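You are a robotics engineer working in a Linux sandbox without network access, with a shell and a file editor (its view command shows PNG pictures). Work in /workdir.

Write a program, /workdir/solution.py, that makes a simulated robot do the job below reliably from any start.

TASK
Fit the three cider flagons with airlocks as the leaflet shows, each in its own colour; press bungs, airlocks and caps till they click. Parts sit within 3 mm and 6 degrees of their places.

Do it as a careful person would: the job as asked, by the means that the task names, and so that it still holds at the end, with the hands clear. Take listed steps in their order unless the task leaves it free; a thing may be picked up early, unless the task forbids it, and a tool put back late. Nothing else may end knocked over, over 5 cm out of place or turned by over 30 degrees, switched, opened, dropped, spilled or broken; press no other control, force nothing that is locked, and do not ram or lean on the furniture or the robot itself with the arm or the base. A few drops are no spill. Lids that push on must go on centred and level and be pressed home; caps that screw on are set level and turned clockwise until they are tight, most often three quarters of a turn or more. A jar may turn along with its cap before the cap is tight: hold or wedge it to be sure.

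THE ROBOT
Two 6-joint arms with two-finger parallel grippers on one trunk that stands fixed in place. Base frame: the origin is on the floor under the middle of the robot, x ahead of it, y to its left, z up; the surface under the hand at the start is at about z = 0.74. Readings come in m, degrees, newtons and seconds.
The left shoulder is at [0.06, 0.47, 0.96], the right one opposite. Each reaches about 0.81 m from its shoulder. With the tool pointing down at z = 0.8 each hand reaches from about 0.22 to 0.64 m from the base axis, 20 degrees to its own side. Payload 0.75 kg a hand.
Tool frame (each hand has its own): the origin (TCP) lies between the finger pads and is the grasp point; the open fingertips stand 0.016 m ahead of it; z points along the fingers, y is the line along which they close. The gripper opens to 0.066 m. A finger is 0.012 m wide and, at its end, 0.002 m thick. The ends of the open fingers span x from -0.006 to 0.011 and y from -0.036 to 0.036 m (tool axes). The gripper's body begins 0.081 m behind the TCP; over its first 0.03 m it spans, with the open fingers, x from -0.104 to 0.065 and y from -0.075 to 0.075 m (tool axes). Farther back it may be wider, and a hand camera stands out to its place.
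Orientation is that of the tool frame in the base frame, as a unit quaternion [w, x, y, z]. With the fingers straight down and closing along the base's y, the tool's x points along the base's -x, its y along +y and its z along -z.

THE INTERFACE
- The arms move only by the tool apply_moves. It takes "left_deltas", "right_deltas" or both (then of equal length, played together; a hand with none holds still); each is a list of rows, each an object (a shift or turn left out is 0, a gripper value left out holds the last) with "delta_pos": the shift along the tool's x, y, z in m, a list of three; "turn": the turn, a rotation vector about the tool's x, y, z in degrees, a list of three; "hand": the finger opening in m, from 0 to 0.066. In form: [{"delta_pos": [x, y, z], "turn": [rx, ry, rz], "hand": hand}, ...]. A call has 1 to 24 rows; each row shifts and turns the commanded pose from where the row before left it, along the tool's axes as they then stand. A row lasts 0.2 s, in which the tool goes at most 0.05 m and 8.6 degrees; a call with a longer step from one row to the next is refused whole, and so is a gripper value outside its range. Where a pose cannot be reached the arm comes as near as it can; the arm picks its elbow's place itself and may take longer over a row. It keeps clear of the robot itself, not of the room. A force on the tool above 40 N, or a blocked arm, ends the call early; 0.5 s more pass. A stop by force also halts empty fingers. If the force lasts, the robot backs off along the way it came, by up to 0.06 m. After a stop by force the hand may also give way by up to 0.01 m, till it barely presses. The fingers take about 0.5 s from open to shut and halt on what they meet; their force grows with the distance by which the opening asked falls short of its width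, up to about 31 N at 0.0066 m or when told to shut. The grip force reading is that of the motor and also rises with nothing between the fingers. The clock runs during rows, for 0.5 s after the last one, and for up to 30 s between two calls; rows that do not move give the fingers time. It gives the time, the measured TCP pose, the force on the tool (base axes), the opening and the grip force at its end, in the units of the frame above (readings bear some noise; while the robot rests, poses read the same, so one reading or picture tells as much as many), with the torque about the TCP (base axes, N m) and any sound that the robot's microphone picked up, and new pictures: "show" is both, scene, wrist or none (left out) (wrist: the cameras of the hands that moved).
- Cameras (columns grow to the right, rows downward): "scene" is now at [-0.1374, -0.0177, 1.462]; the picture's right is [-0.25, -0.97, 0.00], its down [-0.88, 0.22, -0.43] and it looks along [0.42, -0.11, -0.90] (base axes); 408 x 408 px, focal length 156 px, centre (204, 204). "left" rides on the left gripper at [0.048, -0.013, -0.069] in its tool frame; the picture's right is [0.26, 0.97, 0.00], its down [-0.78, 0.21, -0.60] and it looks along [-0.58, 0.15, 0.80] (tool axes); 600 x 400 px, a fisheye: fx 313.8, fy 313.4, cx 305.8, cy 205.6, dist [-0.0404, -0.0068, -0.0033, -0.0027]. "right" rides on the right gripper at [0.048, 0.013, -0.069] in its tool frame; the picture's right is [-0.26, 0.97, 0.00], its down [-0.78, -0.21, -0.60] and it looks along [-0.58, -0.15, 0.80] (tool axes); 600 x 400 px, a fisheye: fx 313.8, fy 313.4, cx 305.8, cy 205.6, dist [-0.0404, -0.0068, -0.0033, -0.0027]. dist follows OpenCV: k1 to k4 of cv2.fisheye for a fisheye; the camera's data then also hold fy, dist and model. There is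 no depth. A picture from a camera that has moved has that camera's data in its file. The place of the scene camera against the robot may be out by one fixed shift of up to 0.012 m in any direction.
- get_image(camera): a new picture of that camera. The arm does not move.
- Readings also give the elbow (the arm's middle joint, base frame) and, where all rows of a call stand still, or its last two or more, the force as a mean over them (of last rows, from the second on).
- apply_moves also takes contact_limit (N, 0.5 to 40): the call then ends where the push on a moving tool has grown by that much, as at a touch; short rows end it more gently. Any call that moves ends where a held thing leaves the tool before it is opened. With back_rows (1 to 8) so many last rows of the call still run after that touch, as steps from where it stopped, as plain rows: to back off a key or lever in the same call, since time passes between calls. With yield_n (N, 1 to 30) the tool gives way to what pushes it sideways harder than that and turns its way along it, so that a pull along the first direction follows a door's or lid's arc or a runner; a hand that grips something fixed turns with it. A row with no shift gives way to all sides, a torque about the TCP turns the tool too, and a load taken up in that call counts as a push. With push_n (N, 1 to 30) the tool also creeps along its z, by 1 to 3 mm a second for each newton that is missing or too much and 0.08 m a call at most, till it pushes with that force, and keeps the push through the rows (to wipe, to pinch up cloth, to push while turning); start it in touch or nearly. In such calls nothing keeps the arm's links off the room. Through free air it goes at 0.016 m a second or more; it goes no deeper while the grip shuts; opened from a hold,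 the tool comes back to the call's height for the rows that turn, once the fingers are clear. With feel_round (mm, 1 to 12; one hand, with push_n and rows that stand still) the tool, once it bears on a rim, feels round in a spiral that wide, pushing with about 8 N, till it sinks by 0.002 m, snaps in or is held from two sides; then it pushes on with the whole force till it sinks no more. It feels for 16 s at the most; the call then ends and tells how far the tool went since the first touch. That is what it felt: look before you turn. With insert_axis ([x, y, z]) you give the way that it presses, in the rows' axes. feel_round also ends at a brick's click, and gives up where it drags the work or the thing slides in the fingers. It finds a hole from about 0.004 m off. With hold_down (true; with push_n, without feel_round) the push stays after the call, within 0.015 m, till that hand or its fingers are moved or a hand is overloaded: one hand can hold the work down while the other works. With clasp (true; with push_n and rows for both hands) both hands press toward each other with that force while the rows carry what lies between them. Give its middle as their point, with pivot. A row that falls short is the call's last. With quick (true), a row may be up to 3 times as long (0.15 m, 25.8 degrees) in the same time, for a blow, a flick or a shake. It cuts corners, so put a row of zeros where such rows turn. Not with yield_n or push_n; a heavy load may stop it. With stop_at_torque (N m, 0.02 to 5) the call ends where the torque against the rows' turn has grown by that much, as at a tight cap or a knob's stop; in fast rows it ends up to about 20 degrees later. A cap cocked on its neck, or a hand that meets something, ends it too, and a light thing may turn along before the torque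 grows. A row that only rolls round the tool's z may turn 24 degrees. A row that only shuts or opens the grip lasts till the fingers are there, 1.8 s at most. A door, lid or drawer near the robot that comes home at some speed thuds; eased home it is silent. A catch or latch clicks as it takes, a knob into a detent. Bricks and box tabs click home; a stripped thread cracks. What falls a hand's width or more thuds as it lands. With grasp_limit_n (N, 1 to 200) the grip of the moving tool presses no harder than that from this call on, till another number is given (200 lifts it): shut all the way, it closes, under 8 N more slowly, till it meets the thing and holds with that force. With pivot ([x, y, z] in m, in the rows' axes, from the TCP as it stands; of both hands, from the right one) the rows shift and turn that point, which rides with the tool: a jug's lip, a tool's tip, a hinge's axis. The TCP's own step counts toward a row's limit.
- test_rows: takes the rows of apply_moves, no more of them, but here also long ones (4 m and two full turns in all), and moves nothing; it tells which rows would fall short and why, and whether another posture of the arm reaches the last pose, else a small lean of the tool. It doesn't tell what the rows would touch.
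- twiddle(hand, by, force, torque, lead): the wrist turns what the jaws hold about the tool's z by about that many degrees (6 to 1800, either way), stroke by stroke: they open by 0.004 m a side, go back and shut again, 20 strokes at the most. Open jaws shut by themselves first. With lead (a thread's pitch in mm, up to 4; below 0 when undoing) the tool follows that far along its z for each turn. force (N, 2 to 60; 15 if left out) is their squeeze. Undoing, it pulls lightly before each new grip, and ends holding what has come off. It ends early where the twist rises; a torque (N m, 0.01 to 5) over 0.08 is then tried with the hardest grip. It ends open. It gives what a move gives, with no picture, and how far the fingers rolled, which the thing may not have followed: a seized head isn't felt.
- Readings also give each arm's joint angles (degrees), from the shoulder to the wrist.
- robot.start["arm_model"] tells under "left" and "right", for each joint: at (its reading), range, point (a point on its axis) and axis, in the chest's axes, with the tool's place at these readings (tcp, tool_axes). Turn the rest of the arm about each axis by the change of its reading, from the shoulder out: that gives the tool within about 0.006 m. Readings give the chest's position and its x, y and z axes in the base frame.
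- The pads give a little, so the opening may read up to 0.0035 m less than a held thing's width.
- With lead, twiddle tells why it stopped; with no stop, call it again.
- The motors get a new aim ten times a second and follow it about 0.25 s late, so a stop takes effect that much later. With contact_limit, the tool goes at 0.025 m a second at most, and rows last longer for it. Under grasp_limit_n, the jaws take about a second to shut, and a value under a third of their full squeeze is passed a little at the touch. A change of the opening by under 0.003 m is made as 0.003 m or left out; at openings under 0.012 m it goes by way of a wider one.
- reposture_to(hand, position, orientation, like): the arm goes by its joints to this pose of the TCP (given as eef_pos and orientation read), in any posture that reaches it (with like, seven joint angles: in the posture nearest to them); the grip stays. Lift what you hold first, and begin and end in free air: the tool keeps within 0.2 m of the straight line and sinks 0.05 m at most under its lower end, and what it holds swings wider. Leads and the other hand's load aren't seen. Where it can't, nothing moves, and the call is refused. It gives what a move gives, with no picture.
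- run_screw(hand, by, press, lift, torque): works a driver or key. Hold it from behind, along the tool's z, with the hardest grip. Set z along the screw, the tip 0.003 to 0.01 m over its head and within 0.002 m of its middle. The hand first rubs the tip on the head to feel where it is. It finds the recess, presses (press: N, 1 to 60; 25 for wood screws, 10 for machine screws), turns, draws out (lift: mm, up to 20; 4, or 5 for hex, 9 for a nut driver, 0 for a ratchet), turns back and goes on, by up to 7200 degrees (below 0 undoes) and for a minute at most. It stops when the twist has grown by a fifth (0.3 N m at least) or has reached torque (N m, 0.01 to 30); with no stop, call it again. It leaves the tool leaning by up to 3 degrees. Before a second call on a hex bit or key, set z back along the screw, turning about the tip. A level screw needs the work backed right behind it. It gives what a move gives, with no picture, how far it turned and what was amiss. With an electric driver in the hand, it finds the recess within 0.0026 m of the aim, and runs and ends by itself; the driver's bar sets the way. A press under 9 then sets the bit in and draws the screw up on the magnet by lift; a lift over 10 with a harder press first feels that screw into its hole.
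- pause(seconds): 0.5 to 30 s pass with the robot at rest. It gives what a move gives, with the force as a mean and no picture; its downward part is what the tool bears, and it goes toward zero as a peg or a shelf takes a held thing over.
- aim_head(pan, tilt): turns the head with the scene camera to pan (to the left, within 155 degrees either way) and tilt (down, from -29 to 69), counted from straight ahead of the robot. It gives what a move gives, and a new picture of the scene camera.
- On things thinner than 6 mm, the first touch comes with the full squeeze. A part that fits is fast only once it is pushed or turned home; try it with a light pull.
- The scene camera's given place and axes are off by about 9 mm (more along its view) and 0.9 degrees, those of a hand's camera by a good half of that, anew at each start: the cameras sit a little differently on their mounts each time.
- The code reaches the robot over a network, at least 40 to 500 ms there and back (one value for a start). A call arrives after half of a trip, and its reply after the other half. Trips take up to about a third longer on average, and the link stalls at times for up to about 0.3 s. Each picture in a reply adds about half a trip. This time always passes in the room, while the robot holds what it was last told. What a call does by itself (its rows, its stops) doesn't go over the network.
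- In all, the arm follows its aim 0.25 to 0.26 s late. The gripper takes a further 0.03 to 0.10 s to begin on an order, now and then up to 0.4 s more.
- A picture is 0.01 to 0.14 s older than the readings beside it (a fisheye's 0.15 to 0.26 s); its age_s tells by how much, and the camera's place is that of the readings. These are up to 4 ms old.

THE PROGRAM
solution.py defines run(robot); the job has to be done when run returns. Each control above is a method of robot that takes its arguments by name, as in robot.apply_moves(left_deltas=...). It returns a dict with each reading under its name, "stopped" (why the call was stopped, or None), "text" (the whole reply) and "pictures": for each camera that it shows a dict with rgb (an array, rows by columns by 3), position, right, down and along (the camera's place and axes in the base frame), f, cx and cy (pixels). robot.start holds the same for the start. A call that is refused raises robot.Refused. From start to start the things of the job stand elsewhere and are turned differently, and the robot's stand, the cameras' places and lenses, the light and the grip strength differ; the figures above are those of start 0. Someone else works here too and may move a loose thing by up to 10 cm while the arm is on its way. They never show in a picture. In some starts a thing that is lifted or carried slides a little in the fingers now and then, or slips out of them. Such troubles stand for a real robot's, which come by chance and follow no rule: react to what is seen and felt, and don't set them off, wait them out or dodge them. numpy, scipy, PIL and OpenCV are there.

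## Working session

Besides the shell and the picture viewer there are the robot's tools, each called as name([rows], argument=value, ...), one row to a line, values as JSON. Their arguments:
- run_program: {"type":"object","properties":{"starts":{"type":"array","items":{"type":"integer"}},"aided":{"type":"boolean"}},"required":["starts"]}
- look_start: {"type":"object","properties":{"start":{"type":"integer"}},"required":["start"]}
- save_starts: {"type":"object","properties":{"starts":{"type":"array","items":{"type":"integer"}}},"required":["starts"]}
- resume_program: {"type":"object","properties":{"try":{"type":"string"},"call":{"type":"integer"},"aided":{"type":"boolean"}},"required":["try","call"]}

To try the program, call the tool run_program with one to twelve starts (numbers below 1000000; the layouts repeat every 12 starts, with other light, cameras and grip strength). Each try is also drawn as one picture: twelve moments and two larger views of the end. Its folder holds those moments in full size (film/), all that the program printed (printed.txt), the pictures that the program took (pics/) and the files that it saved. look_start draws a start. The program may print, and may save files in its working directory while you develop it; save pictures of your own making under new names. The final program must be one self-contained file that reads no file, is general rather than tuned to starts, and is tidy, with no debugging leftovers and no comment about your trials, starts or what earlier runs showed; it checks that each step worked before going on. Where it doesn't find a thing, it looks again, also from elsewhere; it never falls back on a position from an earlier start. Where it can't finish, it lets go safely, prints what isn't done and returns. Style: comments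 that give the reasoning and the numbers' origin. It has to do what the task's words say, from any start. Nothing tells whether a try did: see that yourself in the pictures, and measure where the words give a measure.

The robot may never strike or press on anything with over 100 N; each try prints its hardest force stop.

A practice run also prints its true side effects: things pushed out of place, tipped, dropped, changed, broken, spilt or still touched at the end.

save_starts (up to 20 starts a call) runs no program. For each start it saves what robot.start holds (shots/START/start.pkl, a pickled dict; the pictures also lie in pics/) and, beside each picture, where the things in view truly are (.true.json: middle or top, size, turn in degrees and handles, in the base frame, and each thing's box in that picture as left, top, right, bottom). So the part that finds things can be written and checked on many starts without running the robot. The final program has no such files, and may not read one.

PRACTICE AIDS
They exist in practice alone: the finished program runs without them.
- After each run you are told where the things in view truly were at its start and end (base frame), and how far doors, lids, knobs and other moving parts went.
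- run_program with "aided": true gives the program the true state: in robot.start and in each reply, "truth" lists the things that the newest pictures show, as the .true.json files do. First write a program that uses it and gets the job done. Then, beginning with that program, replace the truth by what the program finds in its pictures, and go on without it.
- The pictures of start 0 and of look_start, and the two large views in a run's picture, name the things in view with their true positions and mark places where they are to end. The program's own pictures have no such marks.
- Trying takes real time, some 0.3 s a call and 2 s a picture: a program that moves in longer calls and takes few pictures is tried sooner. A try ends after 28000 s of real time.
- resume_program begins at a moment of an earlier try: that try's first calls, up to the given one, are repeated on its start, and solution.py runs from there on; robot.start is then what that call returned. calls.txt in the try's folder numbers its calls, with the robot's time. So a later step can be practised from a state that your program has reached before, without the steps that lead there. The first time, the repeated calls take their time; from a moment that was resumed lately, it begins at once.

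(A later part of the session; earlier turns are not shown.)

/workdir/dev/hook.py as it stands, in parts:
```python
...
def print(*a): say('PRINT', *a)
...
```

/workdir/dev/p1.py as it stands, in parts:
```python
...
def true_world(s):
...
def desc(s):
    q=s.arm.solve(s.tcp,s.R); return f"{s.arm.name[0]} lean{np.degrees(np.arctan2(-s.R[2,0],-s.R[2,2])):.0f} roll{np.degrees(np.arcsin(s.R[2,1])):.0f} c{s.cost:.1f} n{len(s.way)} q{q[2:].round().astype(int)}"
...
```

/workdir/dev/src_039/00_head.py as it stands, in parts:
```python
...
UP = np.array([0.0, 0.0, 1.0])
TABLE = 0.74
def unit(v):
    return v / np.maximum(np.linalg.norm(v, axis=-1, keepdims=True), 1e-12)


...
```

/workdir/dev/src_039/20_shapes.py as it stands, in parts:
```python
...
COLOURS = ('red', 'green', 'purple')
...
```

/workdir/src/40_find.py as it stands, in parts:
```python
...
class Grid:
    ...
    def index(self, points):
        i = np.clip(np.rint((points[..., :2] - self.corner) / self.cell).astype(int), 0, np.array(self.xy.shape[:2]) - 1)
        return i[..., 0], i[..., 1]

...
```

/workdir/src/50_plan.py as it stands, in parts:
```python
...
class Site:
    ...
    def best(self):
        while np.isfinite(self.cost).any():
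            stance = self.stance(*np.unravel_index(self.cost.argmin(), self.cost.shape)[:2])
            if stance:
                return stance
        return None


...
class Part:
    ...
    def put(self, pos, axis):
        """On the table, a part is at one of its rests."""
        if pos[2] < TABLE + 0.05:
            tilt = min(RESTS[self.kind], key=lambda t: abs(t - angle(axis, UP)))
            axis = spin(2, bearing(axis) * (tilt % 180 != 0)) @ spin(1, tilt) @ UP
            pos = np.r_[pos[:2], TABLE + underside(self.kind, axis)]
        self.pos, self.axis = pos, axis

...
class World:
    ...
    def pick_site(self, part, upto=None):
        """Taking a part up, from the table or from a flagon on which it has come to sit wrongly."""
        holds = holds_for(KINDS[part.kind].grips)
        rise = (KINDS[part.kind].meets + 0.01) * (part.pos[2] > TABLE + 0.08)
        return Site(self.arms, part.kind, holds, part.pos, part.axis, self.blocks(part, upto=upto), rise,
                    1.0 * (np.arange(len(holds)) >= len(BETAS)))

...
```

```bash
cd /workdir; cat src/50_plan.py
```

```text
# ---------------------------------------------------------------- planning
# Per kind, in the leaflet's order (mm): its middle above the mouth when home, how far above home it
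# first meets what it goes onto, how far above home it is let go, and its grips. A grip is a place on
# the part's axis, how far the fingertips reach past it (short of the table and of what the part goes
# onto) and the width there. Only the first grip will do for fitting; the others are for fetching.
Kind = namedtuple('Kind', 'seat meets release grips')
KINDS = {name: Kind(*(np.array(value) * MM for value in row)) for name, row in {
    'ring': (-22, 28, 4, [(2, 3.5, 56)]),
    'bung': (-1, 14, 4, [(6.5, 4, 36)]),
    'airlock': (29, 18, 2, [(16, 8, 34), (26, 6, 34), (-25, 5, 8.6)]),
    'bell': (52, 34, 10, [(16, 4, 22), (19, 3, 22)]),
    'cap': (68, 8, 4.5, [(2, 6, 41)])}.items()}
STEPS = list(KINDS)
# What has to click is pressed from above, as it slides in the fingers first: the height of its top
# over its middle, and the fingers' opening, which for a bung straddles the hole.
PRESS = {'bung': (13 * MM, 20 * MM), 'airlock': (31 * MM, 0.0), 'cap': (11.5 * MM, 0.0)}
TIP, PAD = 18 * MM, 2.5 * MM            # where the fingertips bear along z, and the pads' middle along x
TIGHT, ROOMY = 1 * MM, 25 * MM          # clearance for a slow, watched move and for a fast one
ROLLS, BETAS = np.arange(-180, 180, 7.5), np.arange(-180, 180, 5.0)
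END, BOARD = 0.169, 0.012               # the carrier's end boards: their place along the row, their thickness

# A hold is the TCP and the tool's axes in the part's own frame, with the width between the pads.
Hold = namedtuple('Hold', 'tcp R span')
# A stance is where a hand is to stand, and the way from there into free air.
Stance = namedtuple('Stance', 'arm tcp R hold way cost')
Leg = namedtuple('Leg', 'take site give cost')
# What stands on the table is made of blocks: a rectangle of half sides a and b, grown by a radius,
# up to a top. With a slope, a shrinks with the height.
Block = namedtuple('Block', 'xy yaw a b radius top slope', defaults=(0.0,))
# The robot's trunk and shoulders, as far out as test_rows has the hands keep clear of them.
TRUNK = [Block((0, 0), 0, 0.17, 0.6, 0, 0.85)] + [Block((0.06, y), 0, 0, 0, 0.105, 0.98) for y in (-0.47, 0.47)]


def holds_for(grips):
    """Holds across the part's axis, with the fingers at every angle to that axis."""
    return [Hold(station * UP - R @ [PAD, 0, TIP - overlap], R, span)
            for station, overlap, span in grips for R in attitude(0, BETAS)]


def opening(span):
    """Room for the arm's scatter, which is up to 4 mm at full reach."""
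    return np.clip(1.15 * span + 7 * MM, 0.026, 0.066)


def box_skin(*ranges):
    axes = [np.linspace(low, high, int((high - low) / 20 + 1.7)) for low, high in ranges]
    return [[*p, 3] for p in itertools.product(*axes) if any(c in r for c, r in zip(p, ranges))]


# The hand as balls (x, y, z, radius), measured in pictures taken by the other hand: the fingers'
# rail, the fisheye camera, the bracket on the other side, and the wrist.
BODY = np.array(box_skin((-50, 30), (-78, 78), (-110, -73)) + box_skin((35, 65), (-30, 30), (-97, -70))
                + box_skin((-120, -50), (-45, 45), (-140, -81)) + [[0, 0, z, 53] for z in (-135, -165, -200)]) * MM


def hand_balls(width, kind=None, hold=None):
    """The hand, with its fingers and the part between them as balls of no radius."""
    points = []
    for z in np.array([18, 14, 9, 3, -5, -15, -25, -35, -45, -55, -65]) * MM:
        x0, x1, y0, y1 = (np.interp(-z, -FINGER[:, 0], FINGER[:, i]) for i in range(1, 5))
        points += [[x, side * (width / 2 + y), z] for side in (-1, 1)
                   for x, y in ((x0, y0), (x1, y0), (x0, y1), (x1, y1), ((x0 + x1) / 2, y1))]
    if kind:
        rim = corners_of(kind)[ConvexHull(corners_of(kind)).vertices]
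        skin = np.concatenate([r * heading(np.arange(0, 360, 30)) + z * UP for r, z in rim])
        points += list((skin - hold.tcp) @ hold.R)
    return np.r_[np.c_[points, np.zeros(len(points))], BODY]


def beside(block, x, y, z=TABLE):
    """The level distance from a block's side, below zero within it."""
    u, v = np.abs(spin(2, -block.yaw)[:2, :2] @ [x - block.xy[0], y - block.xy[1]])
    u, v = u - block.a + block.slope * (z - TABLE), v - block.b
    return np.hypot(u.clip(0), v.clip(0)) + np.maximum(u, v).clip(None, 0) - block.radius


def room(arm, q, balls, blocks):
    """Clearance, up to 2 * ROOMY, of the hand and forearm at each row of joint angles. The table's
    height is known best, and fingers have to come close to it: their first millimetres count fourfold."""
    least = np.full(len(q), -np.inf)
    able = np.flatnonzero(((q >= LOW) & (q <= HIGH)).all(1))
    if len(able):
        elbow, wrist, tcp, R = arm.frame(q[able])
        forearm = wrist[:, None] + np.linspace(0.1, 1, 7)[:, None] * (elbow - wrist)[:, None]
        points = np.concatenate([tcp[:, None] + balls[:, :3] @ np.swapaxes(R, 1, 2), forearm], 1)
        radius = np.r_[balls[:, 3], [0.04] * 7]
        gap = np.minimum(points[..., 2] - TABLE - radius, 2 * ROOMY)
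        gap = np.where(radius > 0, gap, np.maximum(gap, np.minimum(4 * gap, 0.015)))
        # The bracket can swing into the forearm, which is 0.035 m in radius.
        bracket, line = points[:, np.flatnonzero(balls[:, 0] < -0.11)] - wrist[:, None], unit(elbow - wrist)[:, None]
        folded = norm(bracket - (bracket * line).sum(2).clip(0)[..., None] * line).min(1) < 0.045
        live = np.flatnonzero(~folded & (gap.min(1) > -0.01))
        x, y, z = np.moveaxis(points[live], 2, 0).reshape(3, -1)
        near, radius = gap[live].ravel(), np.tile(radius, len(live))
        for block in blocks:
            size = np.hypot(block.a, block.b) + block.radius + 4 * ROOMY
            i = np.flatnonzero(z - radius < block.top + 2 * ROOMY)
            i = i[(np.abs(x[i] - block.xy[0]) < size) & (np.abs(y[i] - block.xy[1]) < size)]
            if len(i):
                aside, above = beside(block, x[i], y[i], z[i]), z[i] - block.top
                away = np.hypot(aside.clip(0), above.clip(0)) + np.maximum(aside, above).clip(None, 0)
                near[i] = np.minimum(near[i], away - radius[i])
        least[able[live]] = near.reshape(-1, points.shape[1]).min(1)
    return least


def strain(q):
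    """The cost of a posture: a stretched elbow, a straight wrist and near stops leave no way to correct."""
    stops = np.minimum(HIGH - q, q - LOW)
    cost = 2 * ramp(q[..., 2], 45, 22) ** 2 + 3 * ramp(q[..., 4], 45, 15) ** 2 + (q[..., 5] / 300) ** 2
    cost = cost + 2 * (ramp(stops / [1, 0.5, 1, 1.5, 1, 1.5], 15, 0) ** 2).sum(-1)
    return np.where((q[..., 4] > 15) & (stops > [2, 1.5, 2, 6, 2, 6]).all(-1), cost, np.inf)


def squeeze(gap):
    return np.where(gap >= TIGHT, 11 * ramp(gap, 16 * MM, TIGHT) ** 2, np.inf)


class Site:
    """A pose of a part, with the cost of every way to have it in a hand there: by arm, hold and roll
    about the part's axis. rise is how far the hand has to come straight down; bias is a cost per hold."""

    def __init__(self, arms, kind, holds, pos, axis, blocks, rise=0.0, bias=0.0):
        self.arms, self.kind, self.holds, self.pos, self.axis = arms, kind, holds, pos, axis
        self.blocks, self.rise, self.ways = blocks, rise, {}
        turned, (tcp, R, spans) = frame_of(axis) @ spin(2, ROLLS), (np.array(column) for column in zip(*holds))
        self.R, self.tcp = turned @ R[:, None], pos + np.einsum('rij,hj->hri', turned, tcp)
        down, slant = -self.R[..., 2, 2], np.abs(self.R[..., 2, 1])
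        self.cost = np.repeat([np.where((down > -0.3) & (slant < 0.8), 5 * slant ** 2, np.inf) + np.c_[bias]], len(arms), 0)
        for (arm, cost), span in itertools.product(zip(arms, self.cost), np.unique(spans)):
            i = np.nonzero(np.isfinite(cost) & (spans == span)[:, None])
            q = arm.solve(self.tcp[i], self.R[i])
            effort = np.maximum(strain(q), strain(arm.solve(self.tcp[i] + rise * UP, self.R[i])))
            able = np.isfinite(effort)
            effort[able] += squeeze(room(arm, q[able], hand_balls(opening(span)), blocks))
            effort[able] += sum(2 * (np.abs(q[able] - failed).max(1) < 12) for failed in arm.shunned)
            cost[i] += effort

    def stance(self, a, h):
        """The best stance for this arm and hold, or None if its way out made it dearer than it seemed."""
        r = self.cost[a, h].argmin()
        arm, tcp, R, hold = self.arms[a], self.tcp[h, r], self.R[h, r], self.holds[h]
        if (a, h, r) not in self.ways:
            self.ways[a, h, r], extra = way_out(arm, tcp, R, hand_balls(opening(hold.span), self.kind, hold), self.blocks, self.rise)
            self.cost[a, h, r] += extra
            if extra > 0.3:
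                return None
        return Stance(arm, tcp, R, hold, self.ways[a, h, r], self.cost[a, h, r])

    def best(self):
        while np.isfinite(self.cost).any():
            stance = self.stance(*np.unravel_index(self.cost.argmin(), self.cost.shape)[:2])
            if stance:
                return stance
        return None


def way_out(arm, tcp, R, balls, blocks, rise):
    """Shifts of the TCP, a centimetre apart, that lead into free air with the hand's axes kept: first
    straight up by rise, or else between the fingers' planes, then wherever there is most room.
    Also gives what it costs that the way is tighter than its start."""
    way = [z * UP for z in np.linspace(0, rise, int(np.ceil(rise / 0.01)) + 1)]
    ways = unit(np.array(list(itertools.product((-1, -0.4, 0, 0.4, 1), (-1, -0.4, 0, 0.4, 1), (0.6,)))))
    between = -spin(1, np.arange(-90, 91, 15.0))[..., 2] @ R.T
    liked = unit(0.3 * UP - R[:, 2])
    first = least = max(room(arm, arm.solve(tcp + max(rise, 4 * MM) * UP, R)[None], balls, blocks)[0], 0)
    while len(way) < 32:
        moves = ways if rise or len(way) > 2 else between[between[:, 2] > 0.4]
        q = arm.solve(tcp + way[-1] + 0.01 * moves, R)
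        gap = np.where(q[:, 4] > 12, room(arm, q, balls, blocks), -np.inf)
        if not (gap >= min(TIGHT, first - MM)).any():
            break
        stretch = ramp(np.nan_to_num(q[:, 2]), 40, 20)
        best = np.argmax(np.minimum(gap, ROOMY) + 0.008 * moves @ liked + 0.003 * moves[:, 2] - 0.02 * stretch ** 2)
        way.append(way[-1] + 0.01 * moves[best])
        least = min(least, gap[best])
        if gap[best] >= ROOMY and norm(way[-1]) > max(rise + 0.025, 0.055):
            return np.array(way), float(squeeze(max(least, TIGHT)) - squeeze(max(first, TIGHT)))
    return None, np.inf


def first_leg(sites, direct=True):
    """The first leg of the cheapest chain of moves from sites[0] to sites[1], by way of at most two
    of the other sites. Each move costs 2 on top of its two stances."""
    table = np.array([s.cost.min(2).ravel() for s in sites])
    while True:
        moves = np.array([2 + (row + table).min(1) for row in table])
        moves[1] = np.inf
        moves[0, 1] = moves[0, 1] if direct else np.inf
        np.fill_diagonal(moves, 0)
        moves[:, 0] = np.inf
        totals = moves[0][:, None] + moves + moves[:, 1]
        if not np.isfinite(totals.min()):
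            return None
        chain = list(dict.fromkeys([0, *np.unravel_index(totals.argmin(), totals.shape), 1]))
        stances = [sites[i].stance(*np.unravel_index((table[u] + table[v]).argmin(), sites[0].cost.shape[:2]))
                   for u, v in zip(chain, chain[1:]) for i in (u, v)]
        if all(stances):
            return Leg(stances[0], sites[chain[1]], stances[1], totals.min())
        table[chain] = [sites[i].cost.min(2).ravel() for i in chain]


def route(arm, start, goal, balls, blocks, wanted=ROOMY):
    """A joint path in free air: straight if that is clear, else by postures above its two ends,
    else with less room than is wanted."""
    ends = room(arm, np.array([start, goal]), balls, blocks)

    def above(q):
        tcp, R = arm.pose(q)
        inward = unit((arm.shoulder - tcp) * [1, 1, 0])
        lifted = [arm.solve(tcp + up * UP + back * inward, R) for up in (0.05, 0.11, 0.2) for back in (0, 0.06, 0.14)]
        return [q] + [v for v in lifted if np.isfinite(strain(v))] + [np.r_[q[0], -15, 70, q[3], min(q[4], 80), q[5]]]

    def clear(a, b):
        if (id(a), id(b)) not in known:
            q = np.linspace(a, b, int(np.abs(b - a).max() / 1.5) + 2)
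            tcp = arm.pose(q)[0]
            # Near an end that is itself tight, the room has only to grow from there.
            need = np.minimum.reduce([np.full(len(q), wanted)] + [
                gap - 2 * MM + 0.2 * norm(tcp - arm.pose(end)[0]) for gap, end in zip(ends.clip(-0.01), (start, goal))])
            known[id(a), id(b)] = (room(arm, q, balls, blocks) >= need).all()
        return known[id(a), id(b)]

    known, middle = {}, np.r_[(start[0] + goal[0]) / 2, -15, 70, 0, 60, (start[5] + goal[5]) / 2]
    paths = [[start, u, *via, v, goal] for u, v, via in itertools.product(above(start), above(goal), ([], [middle]))]
    paths.sort(key=lambda p: (np.abs(np.diff(p, axis=0)) * [2, 2, 2, 1, 1, 1]).max(1).sum())
    for path in paths:
        if all(a is b or clear(a, b) for a, b in zip(path, path[1:])):
            return [b for a, b in zip(path, path[1:]) if a is not b]
    return route(arm, start, goal, balls, blocks, wanted * 0.6) if wanted > 6 * MM else None


class Part:
    """pos is None while it isn't known where the part is; flagon is the one that it has gone onto."""

    def __init__(self, kind, colour):
        self.kind, self.colour, self.name = kind, colour, colour + ' ' + kind
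        self.pos, self.last, self.axis, self.flagon, self.presses = None, None, UP, None, 0

    def put(self, pos, axis):
        """On the table, a part is at one of its rests."""
        if pos[2] < TABLE + 0.05:
            tilt = min(RESTS[self.kind], key=lambda t: abs(t - angle(axis, UP)))
            axis = spin(2, bearing(axis) * (tilt % 180 != 0)) @ spin(1, tilt) @ UP
            pos = np.r_[pos[:2], TABLE + underside(self.kind, axis)]
        self.pos, self.axis = pos, axis

    def lose(self):
        self.last, self.pos, self.flagon = self.pos, None, None

    def body(self):
        return pieces_of(self.kind, self.colour), self.pos, frame_of(self.axis)

    def block(self):
        radius, half = corners_of(self.kind).max(0)
        top = self.pos[2] + underside(self.kind, -self.axis)
        if abs(self.axis[2]) > 0.95:
            return Block(self.pos, 0, 0, 0, radius, top)
        return Block(self.pos, bearing(self.axis), half - radius / 3, radius * 2 / 3, radius / 3, top)


class World:
    """What is where. The flagons are numbered along the row's y, from the robot's right."""

    def __init__(self, arms):
        self.arms, self.row, self.axes, self.colours, self.bare, self.kept = arms, None, np.eye(3), None, None, []
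        self.fixtures = []
        self.parts = [Part(kind, 'white' if kind == 'bell' else colour) for kind in STEPS for colour in COLOURS]

    def mouth(self, k):
        return self.row + (k - 1) * PITCH * self.axes[:, 1]

    def seat(self, k, kind):
        return self.mouth(k) + KINDS[kind].seat * UP

    def loose(self, but=None):
        return [p for p in self.parts if p.pos is not None and p.flagon is None and p is not but]

    def set_row(self, mouth, yaw, k=1):
        self.axes = spin(2, yaw)
        self.row = np.r_[mouth[:2], MOUTH] - (k - 1) * PITCH * self.axes[:, 1]

    def body(self, k=1, but=None):
        """The three flagons, with what has gone onto them, as one rigid body about mouth k. Rings and
        bells have millimetres of play and would pull a fit aside, so they only hide things."""
        pieces = [Piece(SOLIDS['flagon'], 'brown', np.array([0, (i - k) * PITCH, 0])) for i in range(3)]
        for p in self.parts:
            if p.flagon is not None and p is not but:
                paint = p.colour if p.kind in PRESS else None
                pieces += pieces_of(p.kind, paint, np.array([0, (p.flagon - k) * PITCH, KINDS[p.kind].seat]))
        return pieces, self.mouth(k), self.axes

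    def carrier(self):
        return Block(self.row, bearing(self.axes[:, 0]), 0.058, END + BOARD / 2, 0, TABLE + 0.038)

    def blocks(self, but=None, target=None, upto=None, ends=(-1, 1)):
        """All that is in the way. upto counts that step as done on all flagons. The tower that is the
        target is taken lower, since the fingers are meant to come close to its top."""
        blocks = TRUNK + self.fixtures + [p.block() for p in self.loose(but)] + [self.carrier()]
        blocks += [self.carrier()._replace(xy=self.board(end), b=BOARD / 2, top=TABLE + 0.06) for end in ends]
        for k in range(3):
            kinds = {p.kind for p in self.parts if p.flagon == k and p is not but}
            kinds |= set(STEPS[:STEPS.index(upto) + (k != target)] if upto else [])
            tower = [(0.018, 0.0)] + [corners_of(kind).max(0) + [0, KINDS[kind].seat] for kind in kinds]
            tower = [(r, top - 0.03 * (k == target)) for r, top in tower] + [(0.045, -0.055), (0.04, -0.044), (0.03, -0.035)]
            blocks += [Block(self.mouth(k), 0, 0, 0, r, MOUTH + top) for r, top in tower]
        return blocks

    def pick_site(self, part, upto=None):
        """Taking a part up, from the table or from a flagon on which it has come to sit wrongly."""
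        holds = holds_for(KINDS[part.kind].grips)
        rise = (KINDS[part.kind].meets + 0.01) * (part.pos[2] > TABLE + 0.08)
        return Site(self.arms, part.kind, holds, part.pos, part.axis, self.blocks(part, upto=upto), rise,
                    1.0 * (np.arange(len(holds)) >= len(BETAS)))

    def press_site(self, part):
        """Standing on a part's top with the fingertips, on their lower edge where the hand leans."""
        top, width = PRESS[part.kind]
        leans = np.array([-40, -30, -20, -10, 10, 15, 20, 25, 30, 40, 50])
        holds = [Hold(top * UP - attitude(0, lean) @ [FINGER[0, 1 + (lean > 0)], 0, TIP], attitude(0, lean), width) for lean in leans]
        return Site(self.arms, None, holds, self.seat(part.flagon, part.kind), UP, self.blocks(target=part.flagon),
                    0.01, ((leans - 12) / 22) ** 2)

    def side_site(self, part):
        """Gripping the bung's flange or the airlock's cup in a finished tower, 9 mm above their middles:
        with nearly level fingers that pass under the cap, and opened as wide as for a cap."""
        holds = [h for h in holds_for([(9 * MM, 6 * MM, 42 * MM)]) if abs(h.R[2, 2]) < 0.6]
        return Site(self.arms, None, holds, self.seat(part.flagon, part.kind), UP, self.blocks(),
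                    bias=[3 * h.R[2, 2] ** 2 + (h.R[2, 0] < 0) for h in holds])

    def seat_site(self, part, k, holds, arms, upto=None):
        """Going onto a flagon. The camera sees both the part and its goal best with the fingers about
        10 degrees from the axis, or with them across the axis and the camera on top."""
        size = KINDS[part.kind]
        beta = [np.degrees(np.arctan2(-h.R[2, 0], -h.R[2, 2])) for h in holds]
        bias = np.interp(beta, (-110, -90, -65, -45, -25, -5, 10, 25, 45, 60, 90), (3, 0.6, 0.6, 1.5, 3, 0.5, 0, 0.3, 2, 6, 12))
        bias[[(h.tcp + h.R[:, 2] * TIP)[2] < size.grips[0, 0] - 0.018 for h in holds]] = np.inf
        return Site(arms, part.kind, holds, self.seat(k, part.kind) + size.release * UP, UP, self.blocks(part, k, upto),
                    size.meets - size.release + 12 * MM, bias)

    def rest_sites(self, part, holds, arms, near, upto=None, lift=0.0):
        """Free places on the table to put the part down on: some that both arms reach, some near one."""
        xy = np.stack(np.mgrid[0.24:0.62:0.01, -0.7:0.7:0.01], -1).reshape(-1, 2)
        blocks = self.blocks(part, upto=upto)
        gap = np.minimum.reduce([beside(b, *xy.T) - 0.15 * (b.top - TABLE) for b in blocks + self.kept]) - norm(corners_of(part.kind)).max()
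        reach = np.array([norm(xy - arm.shoulder[:2]) for arm in self.arms])
        merit = np.where((gap > 0.008) & self.bare(xy) & (reach.min(0) > 0.27),
                         gap.clip(None, 0.04) - 0.1 * norm(xy - near[:2]), -np.inf)
        upset = part.kind != 'airlock' and part.axis[2] < -0.5
        axes = list(heading(np.arange(0, 360, 30))) if part.kind == 'airlock' or upset else []
        axes += [UP] * (part.kind != 'airlock')
        sites = []
        for far in [reach.max(0), *reach] * (1 if len(axes) > 1 else 3):
            i = np.argmax(merit - 0.4 * (far - 0.5).clip(0))
            if np.isfinite(merit[i]):
                sites += [Site(arms, part.kind, holds, np.r_[xy[i], TABLE + lift + underside(part.kind, axis)], axis, blocks)
                          for axis in axes]
            merit[norm(xy - xy[i]) < 0.05] = -np.inf
        return sites

    def plan(self, part, k, early=False):
        """The next leg of a part's way onto flagon k. early asks for a leg to a place on the table
        from which it can be fitted when its turn has come."""
        sites, upto = [self.pick_site(part)], part.kind if early else None
        sites.append(self.seat_site(part, k, sites[0].holds, self.arms, upto))
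        leg = None if early else first_leg(sites)
        if (leg is None or leg.cost > 7) and sites[0].best():
            leg = first_leg(sites + self.rest_sites(part, sites[0].holds, self.arms, self.mouth(k), upto), not early)
        return leg

    def vantages(self, point):
        """Arms and postures that have this point 0.24 m away, in the part of the picture above the fingers."""
        for arm in sorted(self.arms, key=lambda a: norm(a.shoulder - point)):
            for twist in (0, 70, -70):
                R = attitude(bearing(point - arm.shoulder) + twist, [0, 10, -15, 20, 30, 40])
                q = arm.solve(point - R @ (arm.lens + 0.24 * heading(105)[[0, 2, 1]]), R)
                good = (strain(q) < 2) & (room(arm, q, hand_balls(0.066), self.blocks()) > ROOMY)
                if good.any():
                    yield arm, q[good.argmax()]

    def trouble(self, part, upto=None):
        """The cost of the easiest way to take a part up."""
        stance = self.pick_site(part, upto).best()
        return stance.cost if stance else 40.0

    def swung(self, end, pull):
        """The world with one end of the carrier swung toward the robot, about its other end."""
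        world, pivot = copy.copy(self), self.row - end * END * self.axes[:, 1]
        turn = spin(2, np.degrees(end * pull / (2 * END)))
        world.row, world.axes = pivot + turn @ (self.row - pivot), turn @ self.axes
        return world

    def board(self, end):
        """The middle of an end board, 8 mm below its top."""
        return self.row * [1, 1, 0] + self.axes @ [0, end * END, TABLE + 0.052]

    def handle(self, end, pull):
        """The stance for pinching that end's board which holds good all through the swing. A grip
        that would slide off the board soon if it slid is dearer."""
        stations = np.array([-0.04, -0.02, 0.02, 0.04])
        holds, bias = holds_for([(x, 7 * MM, BOARD + 6 * MM) for x in stations]), 1 - 25 * np.sign(pull) * stations
        before, after = (Site(self.arms, None, holds, w.board(end), w.axes[:, 0], w.blocks(ends=[-end]), 0.0, bias.repeat(len(BETAS)))
                         for w in (self, self.swung(end, pull)))
        before.cost = np.maximum(before.cost, after.cost) + np.where(np.abs(before.R[..., 2, 1]) > 0.3, np.inf, 0)
        return before.best()

    def swept(self, worlds):
        """The loose parts that the carrier would touch in any of these worlds."""
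        return [p for p in self.loose() if min(beside(w.carrier(), *(p.pos + s * p.axis * corners_of(p.kind)[:, 1].max())[:2, None])[0]
                                               for w in worlds for s in (-1, 1)) < corners_of(p.kind)[:, 0].max() + 6 * MM
                and (p.pos - self.row) @ self.axes[:, 0] < 0]

    def swings_for(self, stuck):
        """Swings of the carrier's ends that give the hand room at parts behind it, and the parts that
        have to be cleared away first. A swing costs 4 with its undoing, a part to clear 3."""
        best = (sum(map(self.trouble, stuck)), [], [])
        for pulls in sorted(itertools.product((0, 0.045, 0.07, 0.095), repeat=2), key=sum)[1:]:
            swings, worlds = [(end, pull) for end, pull in zip((-1, 1), pulls) if pull], [self]
            for swing in swings:
                worlds.append(worlds[-1].swung(*swing))
            clear = self.swept(worlds[1:])
            for world in worlds[1:]:
                world.parts = [p for p in self.parts if p not in clear]
            cost = 4 * len(swings) + 3 * len(clear) + 15 * sum(pulls)
            if cost < best[0]:
                cost += sum(worlds[-1].trouble(p) for p in stuck)
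                if cost < best[0] and all(w.swung(end, -pull).handle(end, pull) for w, (end, pull) in zip(worlds[1:], swings)):
                    best = (cost, swings, clear)
        return best[1:]
```

```bash
cd /workdir; cat src/00_head.py src/10_arm.py; cat dev/p1.py; cat dev/sim.py
```

```text
import contextlib
import copy
import itertools
from collections import namedtuple

import cv2
import numpy as np
from scipy.spatial import ConvexHull
from scipy.spatial.transform import Rotation

MM = 0.001
UP = np.array([0.0, 0.0, 1.0])
TABLE = 0.74


def unit(v):
    return v / np.maximum(np.linalg.norm(v, axis=-1, keepdims=True), 1e-12)


def norm(v):
    return np.linalg.norm(v, axis=-1)


def ramp(x, zero, one):
    return np.clip((x - zero) / (one - zero), 0, 1)


def wrap(deg):
    return (deg + 180.0) % 360.0 - 180.0


def spin(axis, deg):
    """Rotation(s) about the base axis 0, 1 or 2; deg may be an array."""
    a = np.radians(np.asarray(deg, float))
    i, j = (axis + 1) % 3, (axis + 2) % 3
    R = np.zeros(a.shape + (3, 3))
    R[..., axis, axis] = 1
    R[..., i, i] = R[..., j, j] = np.cos(a)
    R[..., j, i] = np.sin(a)
    R[..., i, j] = -np.sin(a)
    return R


def turn_by(rotvec):
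    return Rotation.from_rotvec(rotvec).as_matrix()


def turn_of(R):
    return Rotation.from_matrix(R).as_rotvec()


def angle(a, b):
    return np.degrees(np.arccos(np.clip(np.sum(unit(a) * unit(b), -1), -1, 1)))


def heading(deg):
    return spin(2, deg)[..., 0]


def bearing(v):
    return np.degrees(np.arctan2(v[..., 1], v[..., 0]))


def frame_of(axis):
    """Any axes whose z is the given one."""
    z = unit(axis)
    x = unit(np.cross([0.0, 1.0, 0.0] if abs(z[1]) < 0.8 else [1.0, 0.0, 0.0], z))
    return np.column_stack([x, np.cross(z, x), z])


def attitude(yaw, lean):
    """Tool axes with a level closing line: fingers down, then leaning toward the heading yaw.
    With a positive lean the hand camera is on the under side."""
    return spin(2, yaw) @ spin(1, -np.asarray(lean, float)) @ np.diag([-1.0, 1.0, -1.0])


# ---------------------------------------------------------------- the arms
# Link lengths as robot.start["arm_model"] gives them.
UPPER = np.array([0.06, 0.0, 0.3])
FORE, HAND = 0.3, 0.1997
LOW = np.array([-172, -100, 20, -172, 8, -173])
HIGH = np.array([172, 69.5, 170, 172, 123, 173])
# Degrees that each joint gives per N m, from pressing on the table.
GIVE = np.array([0.2, 0.22, 0.22, 0.48, 0.48, 0.48])
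TOUCH = np.zeros(3)     # the load for a move that may meet something, but is not to push


class Setback(Exception):
    """Something went otherwise than planned; the job goes on after a fresh look."""


def links(shoulder, q):
    """Elbow, wrist, TCP, tool axes and the six joint axes for joint angles q (..., 6)."""
    R1 = spin(2, q[..., 0])
    R2 = R1 @ spin(1, q[..., 1])
    R3 = R2 @ spin(1, q[..., 2] - 90)
    R4 = R3 @ spin(0, q[..., 3])
    R5 = R4 @ spin(1, q[..., 4])
    R6 = R5 @ spin(0, q[..., 5])
    elbow = shoulder + R2 @ UPPER
    wrist = elbow + FORE * R3[..., 0]
    axes = np.stack([R1[..., 2], R1[..., 1], R1[..., 1], R3[..., 0], R4[..., 1], R5[..., 0]], -2)
    return elbow, wrist, wrist + HAND * R6[..., 0], R6 @ spin(1, 90), axes


def joints_for(shoulder, p, R, flip=1):
    """Closed-form inverse of links, elbow up; NaN where the wrist is out of reach."""
    w = p - HAND * R[..., 2] - shoulder
    d, upper = norm(w), norm(UPPER)
    crook = np.degrees(np.arctan2(UPPER[0], UPPER[2]))
    with np.errstate(invalid='ignore'):
        rise = np.arctan2(w[..., 2], norm(w[..., :2])) + np.arccos((upper**2 + d * d - FORE**2) / (2 * upper * d))
        bend = np.pi - np.arccos((upper**2 + FORE**2 - d * d) / (2 * upper * FORE))
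    q1, q2, q3 = bearing(w), 90 - np.degrees(rise) - crook, np.degrees(bend) + crook
    M = np.swapaxes(spin(2, q1) @ spin(1, q2 + q3 - 90), -1, -2) @ R @ spin(1, -90)
    wrist = [np.arctan2(flip * M[..., 1, 0], -flip * M[..., 2, 0]), flip * np.arccos(np.clip(M[..., 0, 0], -1, 1)),
             np.arctan2(flip * M[..., 0, 1], flip * M[..., 0, 2])]
    return np.stack([q1, q2, q3] + [np.degrees(a) for a in wrist], -1)


class Arm:
    """One arm, steered by its joints: the rows are differences along a joint path."""

    def __init__(self, link, name):
        self.link, self.name = link, name
        self.side = 1 if name == 'right' else -1
        self.shoulder = np.array([0.06, -0.47 * self.side, 0.96])
        self.error = np.zeros(12)   # joint zeros (rad), then shift (m) and turn (rad) of the stand
        camera, (tcp, R) = link.state['pictures'][name], self.pose()
        self.lens = R.T @ (camera['position'] - tcp)
        self.lens_axes = turn_by(turn_of(R.T @ np.column_stack([camera[k] for k in ('right', 'down', 'along')])))
        self.aim, self.adrift = self.q, True
        self.slack = np.zeros((2, 6))
        self.shunned = []           # postures in which something has just gone wrong

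    def read(self, what):
        return self.link.state[self.name + '_' + what]

    @property
    def q(self):
        """The joint readings (steps of 0.1 degrees), sharpened by the finer TCP reading."""
        a = self.read('joint angles')
        q = np.array([self.side * a[0], a[1], a[3], self.side * a[4], a[5], self.side * a[6]], float)
        J = self.jacobian(q)[:3]
        miss = np.array(self.read('eef_pos')) - links(self.shoulder, q)[2]
        return q + np.degrees(J.T @ np.linalg.solve(J @ J.T + 0.03**2 * np.eye(3), miss))

    def jacobian(self, q, point=None):
        elbow, wrist, tcp, _, axes = links(self.shoulder, q)
        centres = np.array([self.shoulder, self.shoulder, elbow, wrist, wrist, wrist])
        return np.vstack([np.cross(axes, (tcp if point is None else point) - centres).T, axes.T])

    def frame(self, q=None):
        """Elbow, wrist, TCP and tool axes where they truly are, by the calibration."""
        q = self.q if q is None else q
        elbow, wrist, tcp, R, _ = links(np.zeros(3), q + np.degrees(self.error[:6]))
        B, at = turn_by(self.error[9:]), self.shoulder + self.error[6:9]
        return elbow @ B.T + at, wrist @ B.T + at, tcp @ B.T + at, B @ R

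    def pose(self, q=None):
        return self.frame(q)[2:]

    def solve(self, p, R, flip=1):
        B, at = turn_by(self.error[9:]), self.shoulder + self.error[6:9]
        return joints_for(np.zeros(3), (p - at) @ B, B.T @ R, flip) - np.degrees(self.error[:6])

    def lag(self, q):
        """Reading minus aim at rest, after a joint has gone forward (row 0) or back (row 1).
        Friction holds each joint within this band; the shoulder's widens with the reach."""
        reach = norm(links(self.shoulder, q)[1][:2] - self.shoulder[:2])
        return np.array([[-0.15, 0.1, -0.15, -0.15, -0.05, -0.2],
                         [0.15, 0.8 + 3.6 * reach, 0.75, 0.15, 0.5, 0.2]]) + self.slack

    def rows(self, path, stride=0.04):
        rows = []
        for goal in path:
            start = self.aim
            tcp, R = links(self.shoulder, np.linspace(start, goal, 9))[2:4]
            swing = np.degrees(norm(turn_of(np.swapaxes(R[:-1], 1, 2) @ R[1:]))).max()
            count = int(8 * max(norm(np.diff(tcp, axis=0)).max() / stride, swing / 7.5,
                                np.abs(goal - start).max() / 8 / 9)) + 1
            tcp, R = links(self.shoulder, np.linspace(start, goal, count + 1))[2:4]
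            for i in range(count):
                rows.append({'delta_pos': (R[i].T @ (tcp[i + 1] - tcp[i])).tolist(),
                             'turn': np.degrees(turn_of(R[i].T @ R[i + 1])).tolist()})
            self.aim = np.array(goal, float)
        return rows

    def play(self, rows, **options):
        """The rows, 24 to a call. Whatever cuts a call short also resets the commanded pose."""
        for i in range(0, len(rows), 24):
            reply = self.link.call('apply_moves', **{self.name + '_deltas': rows[i:i + 24]}, **options)
            if reply['stopped'] or 'out of reach' in reply['text']:
                self.aim, self.adrift = self.q, True
            if reply['stopped']:
                raise Setback(reply['stopped'])
        return reply

    def sync(self):
        """Rows are relative. In free air, one absolute move to where the arm is makes its aim known."""
        if self.adrift:
            q = self.q - self.lag(self.q).mean(0)
            tcp, R = links(self.shoulder, q)[2:4]
            x, y, z, w = Rotation.from_matrix(R).as_quat().tolist()
            like = [self.side * q[0], q[1], 0, q[2], self.side * q[3], q[4], self.side * q[5]]
            with contextlib.suppress(self.link.robot.Refused):
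                self.link.call('reposture_to', hand=self.name, position=tcp.tolist(), orientation=[w, x, y, z],
                               like=[float(a) for a in like])
                self.aim, self.adrift = q, False

    def bend(self, force):
        """How far each joint's aim has to lead for the TCP to push with this force (N)."""
        return GIVE * (self.jacobian(self.q)[:3].T @ force)

    def follow(self, path, stride=0.04, load=None):
        """Go through these joint readings. A moving joint's aim leads by its friction; a joint that
        is to stay is aimed at the middle of its band, where the aim's jitter can't stir it. load is the
        force to push with where the hand may touch something; misses in free air correct the bands."""
        at, aims, lead = self.q, [], 0 if load is None else self.bend(load)
        for goal in path:
            band = self.lag(goal)
            way = np.where(np.abs(goal - at) > 0.05, np.sign(goal - at), 0)
            aims.append(goal - band.mean(0) - way * (band[0] - band[1]) / 2 + lead)
            at = np.where(way != 0, goal, at)
        self.play(self.rows(aims, stride) + [{}])
        if load is None and not self.adrift:
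            self.slack += (self.q - at).clip(-1, 1) * (0.3 * (way != 0) + 0.07 * np.array([way > 0, way < 0]))

    def go(self, places, R, load=None):
        """Take the TCP slowly through these places; gives by how much it misses the last."""
        path = self.solve(np.reshape(places, (-1, 3)), R)
        if not ((path >= LOW) & (path <= HIGH)).all():
            raise Setback('a place is out of reach')
        self.follow(path, 0.02, load)
        miss = self.pose()[0] - np.reshape(places, (-1, 3))[-1]
        if self.adrift and norm(miss) > 5 * MM:
            raise Setback('the arm fell short')
        return miss

    def settle(self, places, R, within=0.8 * MM):
        """Each move ends some tenths of a millimetre off by chance, so the last is made again if need be."""
        miss = self.go(places, R)
        for _ in range(4):
            if norm(miss) > within:
                miss = self.go(np.reshape(places, (-1, 3))[-1], R)
                if norm(miss) > 7 * MM:
                    raise Setback('something is in the way')
        return miss

    def ease(self):
        """Take the push off: the arm is soft, and would spring through what it leans on."""
        self.follow([self.q])

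    def push(self, force):
        self.play(self.rows([self.aim + self.bend(force)]) + [{}, {}])

    @property
    def force(self):
        return np.array(self.link.state.get(self.name + '_mean force', self.read('ft_force')))

    def grip(self, width, limit=200):
        self.play([{'hand': float(width)}, {}], grasp_limit_n=limit)
        return self.read('width')

    def look(self):
        return View(self, self.play([{}], show='wrist')['pictures'][self.name])


class Link:
    """The robot, with its newest readings. For each flagon it counts the snaps heard while the
    hands were at work on it, and the pops with which a joint comes apart again."""

    def __init__(self, robot):
        self.robot, self.state, self.flagon = robot, robot.start, 0
        self.snaps, self.pops = [0] * 3, [0] * 3

    def call(self, name, **arguments):
        self.state = getattr(self.robot, name)(**arguments)
        heard = str(self.state.get('heard'))
        self.snaps[self.flagon] += heard.count('snap')
        self.pops[self.flagon] += heard.count('pop')
        return self.state
from lib import *
def true_world(s):
    D,T=pickle.load(open(f'/workdir/dev/d{s}.pkl','rb'))
    L=FakeLink(dict(D[0]['r'],pictures={d['h']:d['pic'] for d in D[:2]})); arms=[Arm(L,h) for h in('right','left')]
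    W=World(arms); tr={t['name']:t for t in T}; c=tr['flagon carrier']['centre']; W.row=np.r_[c[:2],MOUTH]
    st=tr['airlock stand']; W.fixtures.append(Block(np.array(st['centre']),st['yaw'],.095,.03,0,TABLE+.026))
    lf=tr.get('leaflet')
    if lf is None:
        a,V,S,T2=calibrated(s); f=find_table(S,Grid(.004))[1]; lf=dict(centre=f[0]+.0965*heading(f[1])[:2],yaw=f[1]-90)
    W.fixtures.append(Block(np.array(lf['centre']),lf['yaw']+90,.0965,.21,0,TABLE+.265,.0965/.265))
    W.bare=lambda xy:np.abs(xy[:,1]-c[1])<.7
    for k,cc,p,a in parts(T):
        x=next(x for x in W.parts if (x.kind,x.colour)==(k,cc) and x.pos is None); x.pos,x.axis=p,a
    return W
def desc(s):
    q=s.arm.solve(s.tcp,s.R); return f"{s.arm.name[0]} lean{np.degrees(np.arctan2(-s.R[2,0],-s.R[2,2])):.0f} roll{np.degrees(np.arcsin(s.R[2,1])):.0f} c{s.cost:.1f} n{len(s.way)} q{q[2:].round().astype(int)}"
if __name__=='__main__':
  for s in map(int,sys.argv[1:]):
    W=true_world(s); t0=time.time(); out=[]
    for p in W.parts:
        a=W.pick_site(p).best(); b=W.pick_site(p,p.kind).best()
        if a is None or b is None or b.cost>3: out.append(f"  {p.name} {p.pos[:2]} now {a and desc(a)} | later {b and round(b.cost,1)}")
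    print(s,'t %.1f'%(time.time()-t0)); print('\n'.join(out))
"""Planner-level dry run on random layouts: every action is taken to succeed."""
from p1 import *
ROWS=pickle.load(open('rows.pkl','rb'))
class FA(Arm):
    q=property(lambda s:s._q)
    def read(s,w): return s._w
    def sync(s): s.adrift=False
    def follow(s,path,*a,**k): s._q=np.array(path[-1]) if len(path) else s._q
    def grip(s,w,*a): s._w=w; return w
def layout(seed):
    W=true_world(seed if seed<12 else 0)
    for a in W.arms: a.__class__=FA; a._w=.066; a._q=outlook(a,*OUTLOOKS[0]); a.shunned=[]
    W.colours=['purple','green','red']
    if seed>=12:
        g=np.random.default_rng(seed); c=np.array([g.choice([.4,.45,.45,.5]),g.choice(np.arange(-.3,.051,.05))]); W.row=np.r_[c,MOUTH]
        W.fixtures=[Block(c+[-.005,-.32],0,.03,.095,0,TABLE+.026),Block(c+[g.uniform(.28,.36),g.uniform(-.08,.09)],g.uniform(-14,14),.0965,.21,0,TABLE+.265,.0965/.265)]
        W.bare=lambda xy:np.abs(xy[:,1]-c[1])<.7
        for p in W.parts: p.pos=None
        for p in W.parts:
            k=STEPS.index(p.kind); rows=ROWS[(ROWS[:,0]<2)==(k<2)]; lo=ROWS[ROWS[:,0]==k].min(0); air=p.kind=='airlock'
            while 1:
                xy=c+rows[g.integers(len(rows)),1:3]+g.normal(0,.025,2); p.put(np.r_[xy,TABLE],heading(g.uniform(0,360)) if air else UP)
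                ends=[p.pos+s*p.axis*.035*air for s in(-1,0,1)]; gap=lambda B:min(beside(B,*e[:2,None])[0] for e in ends)
                r=min(norm(xy-a.shoulder[:2]) for a in W.arms)
                if .2<r<.73 and xy[0]>.25 and -.17<xy[0]-c[0]<.245 and gap(W.carrier())>lo[4] and gap(W.fixtures[0])>min(lo[5],.04) and gap(W.fixtures[1])>min(lo[6],.05) and \
                   all(norm(xy-o.pos[:2])>.048+.012*((p.kind!='bell')+(o.kind!='bell'))+.008*(air+(o.kind=='airlock')) for o in W.loose(p)): break
    return W
class Sim(Job):
    def __init__(s,seed):
        s.world=layout(seed); s.arms=s.world.arms; s.arm=s.part=s.hold=s.stance=s.aimed=None; s.setbacks=0; s.at_start=copy.copy(s.world); s.log=[]; s.worst=(0,''); s.n=s.sw=0
        s.link=type('L',(),dict(snaps=[0]*3,pops=[0]*3))()
    def survey(s): pass
    def search(s): pass
    def holding(s): return True
    def check_fitted(s,*a): pass
    def find_row(s): pass
    def note(s,what,st): s.worst=max(s.worst,(st.cost,what+' '+desc(st))); s.log.append(what+' '+desc(st))
    def take(s,part,st):
        s.note('take '+part.name+str(part.pos[:2]),st); s.arrive(st,opening(st.hold.span)); s.part,s.hold=part,st.hold; s.stance=None; s.n+=1
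    def insert(s,k):
        st=s.world.seat_site(s.part,k,[s.hold],[s.arm]).best()
        if st is None: return False
        s.note('seat',st); s.arrive(st); p=s.part; p.flagon,p.pos,p.axis=k,s.world.seat(k,p.kind),UP; s.part=s.stance=None; return True
    def press(s,part):
        st=s.world.press_site(part).best()
        if st is None: raise Impasse('press')
        s.arrive(st,st.hold.span); s.stance=None; s.link.snaps[part.flagon]+=1
    def swing(s,end,pull,st):
        s.note('swing %d %.0f'%(end,pull*1000),st); s.arrive(st,opening(st.hold.span)); w=s.world; t=w.swung(end,pull); turn=t.axes@w.axes.T
        s.move_stance(w.row,t.row,turn); w.row,w.axes=t.row,t.axes; s.arm._q=s.arm.solve(s.stance.tcp,s.stance.R); s.sw+=1
if __name__=='__main__':
  import io
  for seed in map(int,sys.argv[1:]):
    t0=time.time(); J=Sim(seed); out=io.StringIO(); res='ok'
    with contextlib.redirect_stdout(out):
        try: J.work()
        except (Impasse,Setback) as e: res='FAIL '+str(e)
    w=J.world; back=norm(w.row-J.at_start.row)*1000
    print(seed,res,'row',J.at_start.row[:2],'takes',J.n,'swings',J.sw,'back %.0f'%back,'worst',J.worst[1],'t%.0f'%(time.time()-t0),sorted(set(out.getvalue().split('\n')[:-1])),flush=True)
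    if os.environ.get('V'): print('\n'.join(J.log))
```

```bash
cd /workdir/dev; grep -E "^[0-9]+ row" ../runs/041_start57/log.txt; cat lib.py | head -60; cat > f1.py <<'E'
from p1 import *
W=true_world(9)
print([(b.xy,b.yaw) for b in W.fixtures])
for p in W.parts:
    if p.kind=='ring': p.flagon=2-COLOURS.index(p.colour) if 0 else ['purple','green','red'].index(p.colour)
p=[p for p in W.parts if p.name=='purple bung'][0]
a=W.arms[1]
for r in (.70,.72,.73,.737,.745,.755,.765,.775):
    d=unit(np.array([.776,.297])-a.shoulder[:2]); p.put(np.r_[a.shoulder[:2]+r*d,TABLE],UP)
    S=W.pick_site(p); n=np.isfinite(S.cost).sum(); m=S.cost.min(); s=S.best()
    print(r,n,m,s and desc(s))
E
python f1.py
```

```text
44 row [ 505.2 -143.1  880. ] 0.522197094865562 ['purple', 'green', 'red'] [(array([ 504., -466.]), 0), (array([800.3, -75.3]), 4)] [array([-1.2, -0.1, -0.3,  6.1, -0.6,  3.8]), array([ 0.4,  0. , -0.1,  0.4, -0.6,  1.4])] [array([ 44.1,  14.7, -65.9]), array([ 50.2, -10.4, -71.4])]
import glob,pickle,sys,time,os
os.environ.setdefault('OPENBLAS_NUM_THREADS','1')
for _f in sorted(glob.glob('/workdir/src/*.py')): exec(compile(open(_f).read(),_f,'exec'),globals())
np.set_printoptions(precision=2,suppress=True,linewidth=190)
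cv2.setNumThreads(1)
def sheet(ims,cols,out='/workdir/v/a.png'):
    ims=list(ims)
    while len(ims)%cols: ims.append(ims[0]*0)
    cv2.imwrite(out,np.vstack([np.hstack(ims[i:i+cols]) for i in range(0,len(ims),cols)]))
class FakeLink:
    def __init__(s,state): s.state=state
def dataset(s):
    D,T=pickle.load(open(f'/workdir/dev/d{s}.pkl','rb'))
    L=FakeLink(dict(D[0]['r'],pictures={d['h']:d['pic'] for d in D[:2]})); arms={h:Arm(L,h) for h in('right','left')}; V=[]
    for d in D:
        L.state=d['r']; v=View(arms[d['h']],d['pic']); v.i=d['i']; V.append(v)
    return arms,V,T
def parts(T):
    for t in T:
        k=t['name'].split()[-1]
        if k in SOLIDS and 'carrier' not in t['name']:
            yield k,t['name'].split()[0].replace('float','white'),np.array(t['centre'])-[0,0,0 if k in('ring','bung','airlock') else -.0005],(UP if k!='airlock' else -heading(t['yaw']))
def bgr(v,g=1): return (np.clip(v.rgb,0,1)[...,::-1]**g*255).astype(np.uint8).copy()
def crop(v,pieces,pos,R,size=.04,px=360,others=(),text='',at=None):
    at=pos if at is None else at
    u=v.project(at); w=size/norm(at-v.eye)*314; s=px/2/w
    im=cv2.warpAffine(bgr(v,.8),np.array([[s,0,px/2-s*u[0]],[0,s,px/2-s*u[1]]]),(px,px),flags=cv2.INTER_CUBIC)
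    if pieces:
        P,uv,ac,ow,bd=v.outline(pieces,pos,R,others)
        if len(P):
            off=v.edges(uv,ac,2,np.where(bd,np.array([str(p.paint) for p in pieces])[ow],''))
            for q,o,b in zip(uv,off,bd): cv2.circle(im,tuple((((q-u)*s+px/2)*16).astype(int).tolist()),14,((0,255,255) if b else (255,255,0)) if abs(o)<1 else (255,0,0),-1,cv2.LINE_AA,4)
    cv2.putText(im,text,(3,14),0,.45,(255,255,255),1,cv2.LINE_AA); return im
def calibrated(s):
    arms,V,T=dataset(s); cal,th,A,B=pickle.load(open(f'/workdir/dev/cal{s}.pkl','rb'))
    for h,a in arms.items(): a.error,a.lens,a.lens_axes=cal[h]
    for v in V: v.place()
    fro=lambda p:np.r_[spin(2,-th)[:2,:2]@(np.array(p[:2])-B)+A,p[2:]]
    T=[dict(t,centre=fro(t['centre']),yaw=t['yaw']-th) for t in T]
    S=[v for a in arms.values() for v in [v for v in V if v.arm is a and v.i>0][:7]]
    return arms,V,S,T
class Run:
    """A dev run's pictures and fits."""
    def __init__(s,name):
        s.dir='/workdir/runs/'+name; s.D=pickle.load(open(s.dir+'/d.pkl','rb')); s.fits=s.D['fits']
        s.files=sorted((f for f in glob.glob(s.dir+'/pics/*.png') if not os.path.basename(f).startswith('000_')),key=lambda f:int(os.path.basename(f).split('_')[0]))
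        s.arms={}
        for h,(e,l,la) in s.D['cal'].items():
            a=Arm.__new__(Arm); a.name=h; a.side=1 if h=='right' else -1; a.shoulder=np.array([0.06,-0.47*a.side,0.96]); a.error,a.lens,a.lens_axes=e,l,la; s.arms[h]=a
    def view(s,n):
        L=s.D['looks'][n]; a=s.arms[L['arm']]
        class A: q=L["q"]; read=staticmethod(lambda w:L['width']); pose=a.pose; lens=a.lens; lens_axes=a.lens_axes
        v=View(A,dict(L['cam'],rgb=cv2.imread(s.files[n])[...,::-1].copy())); v.arm=a; v.truth=L['truth']; v.n=n; v.call=L['call']; return v
def unpack(b): return [Piece(SOLIDS[n],p,at) for n,p,at in b[0]],b[1],b[2]
def replay_survey(name):
    """Job after its survey, from a dev run's first pictures."""
    R=Run(name); J=Job.__new__(Job); looks=iter(range(len(R.D['looks'])))
    class RA(Arm):
        q=property(lambda s:s._q)
        def read(s,w): return s._w
[(array([ 0.49, -0.47,  0.75]), -90.0), (array([ 0.79, -0.08,  0.87]), 4.0)]
0.7 53 0.5465174176849288 l lean35 roll0 c0.5 n7 q[45 -2 36  3]
0.72 22 1.7529041450456981 l lean40 roll0 c1.8 n7 q[41 -2 32  3]
0.73 10 2.6124185494984347 l lean45 roll0 c2.6 n7 q[43 -3 24  4]
0.737 4 3.94690710207223 l lean50 roll0 c3.9 n7 q[ 45  20  18 -24]
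0.745 0 inf None
0.755 0 inf None
0.765 0 inf None
0.775 0 inf None
```

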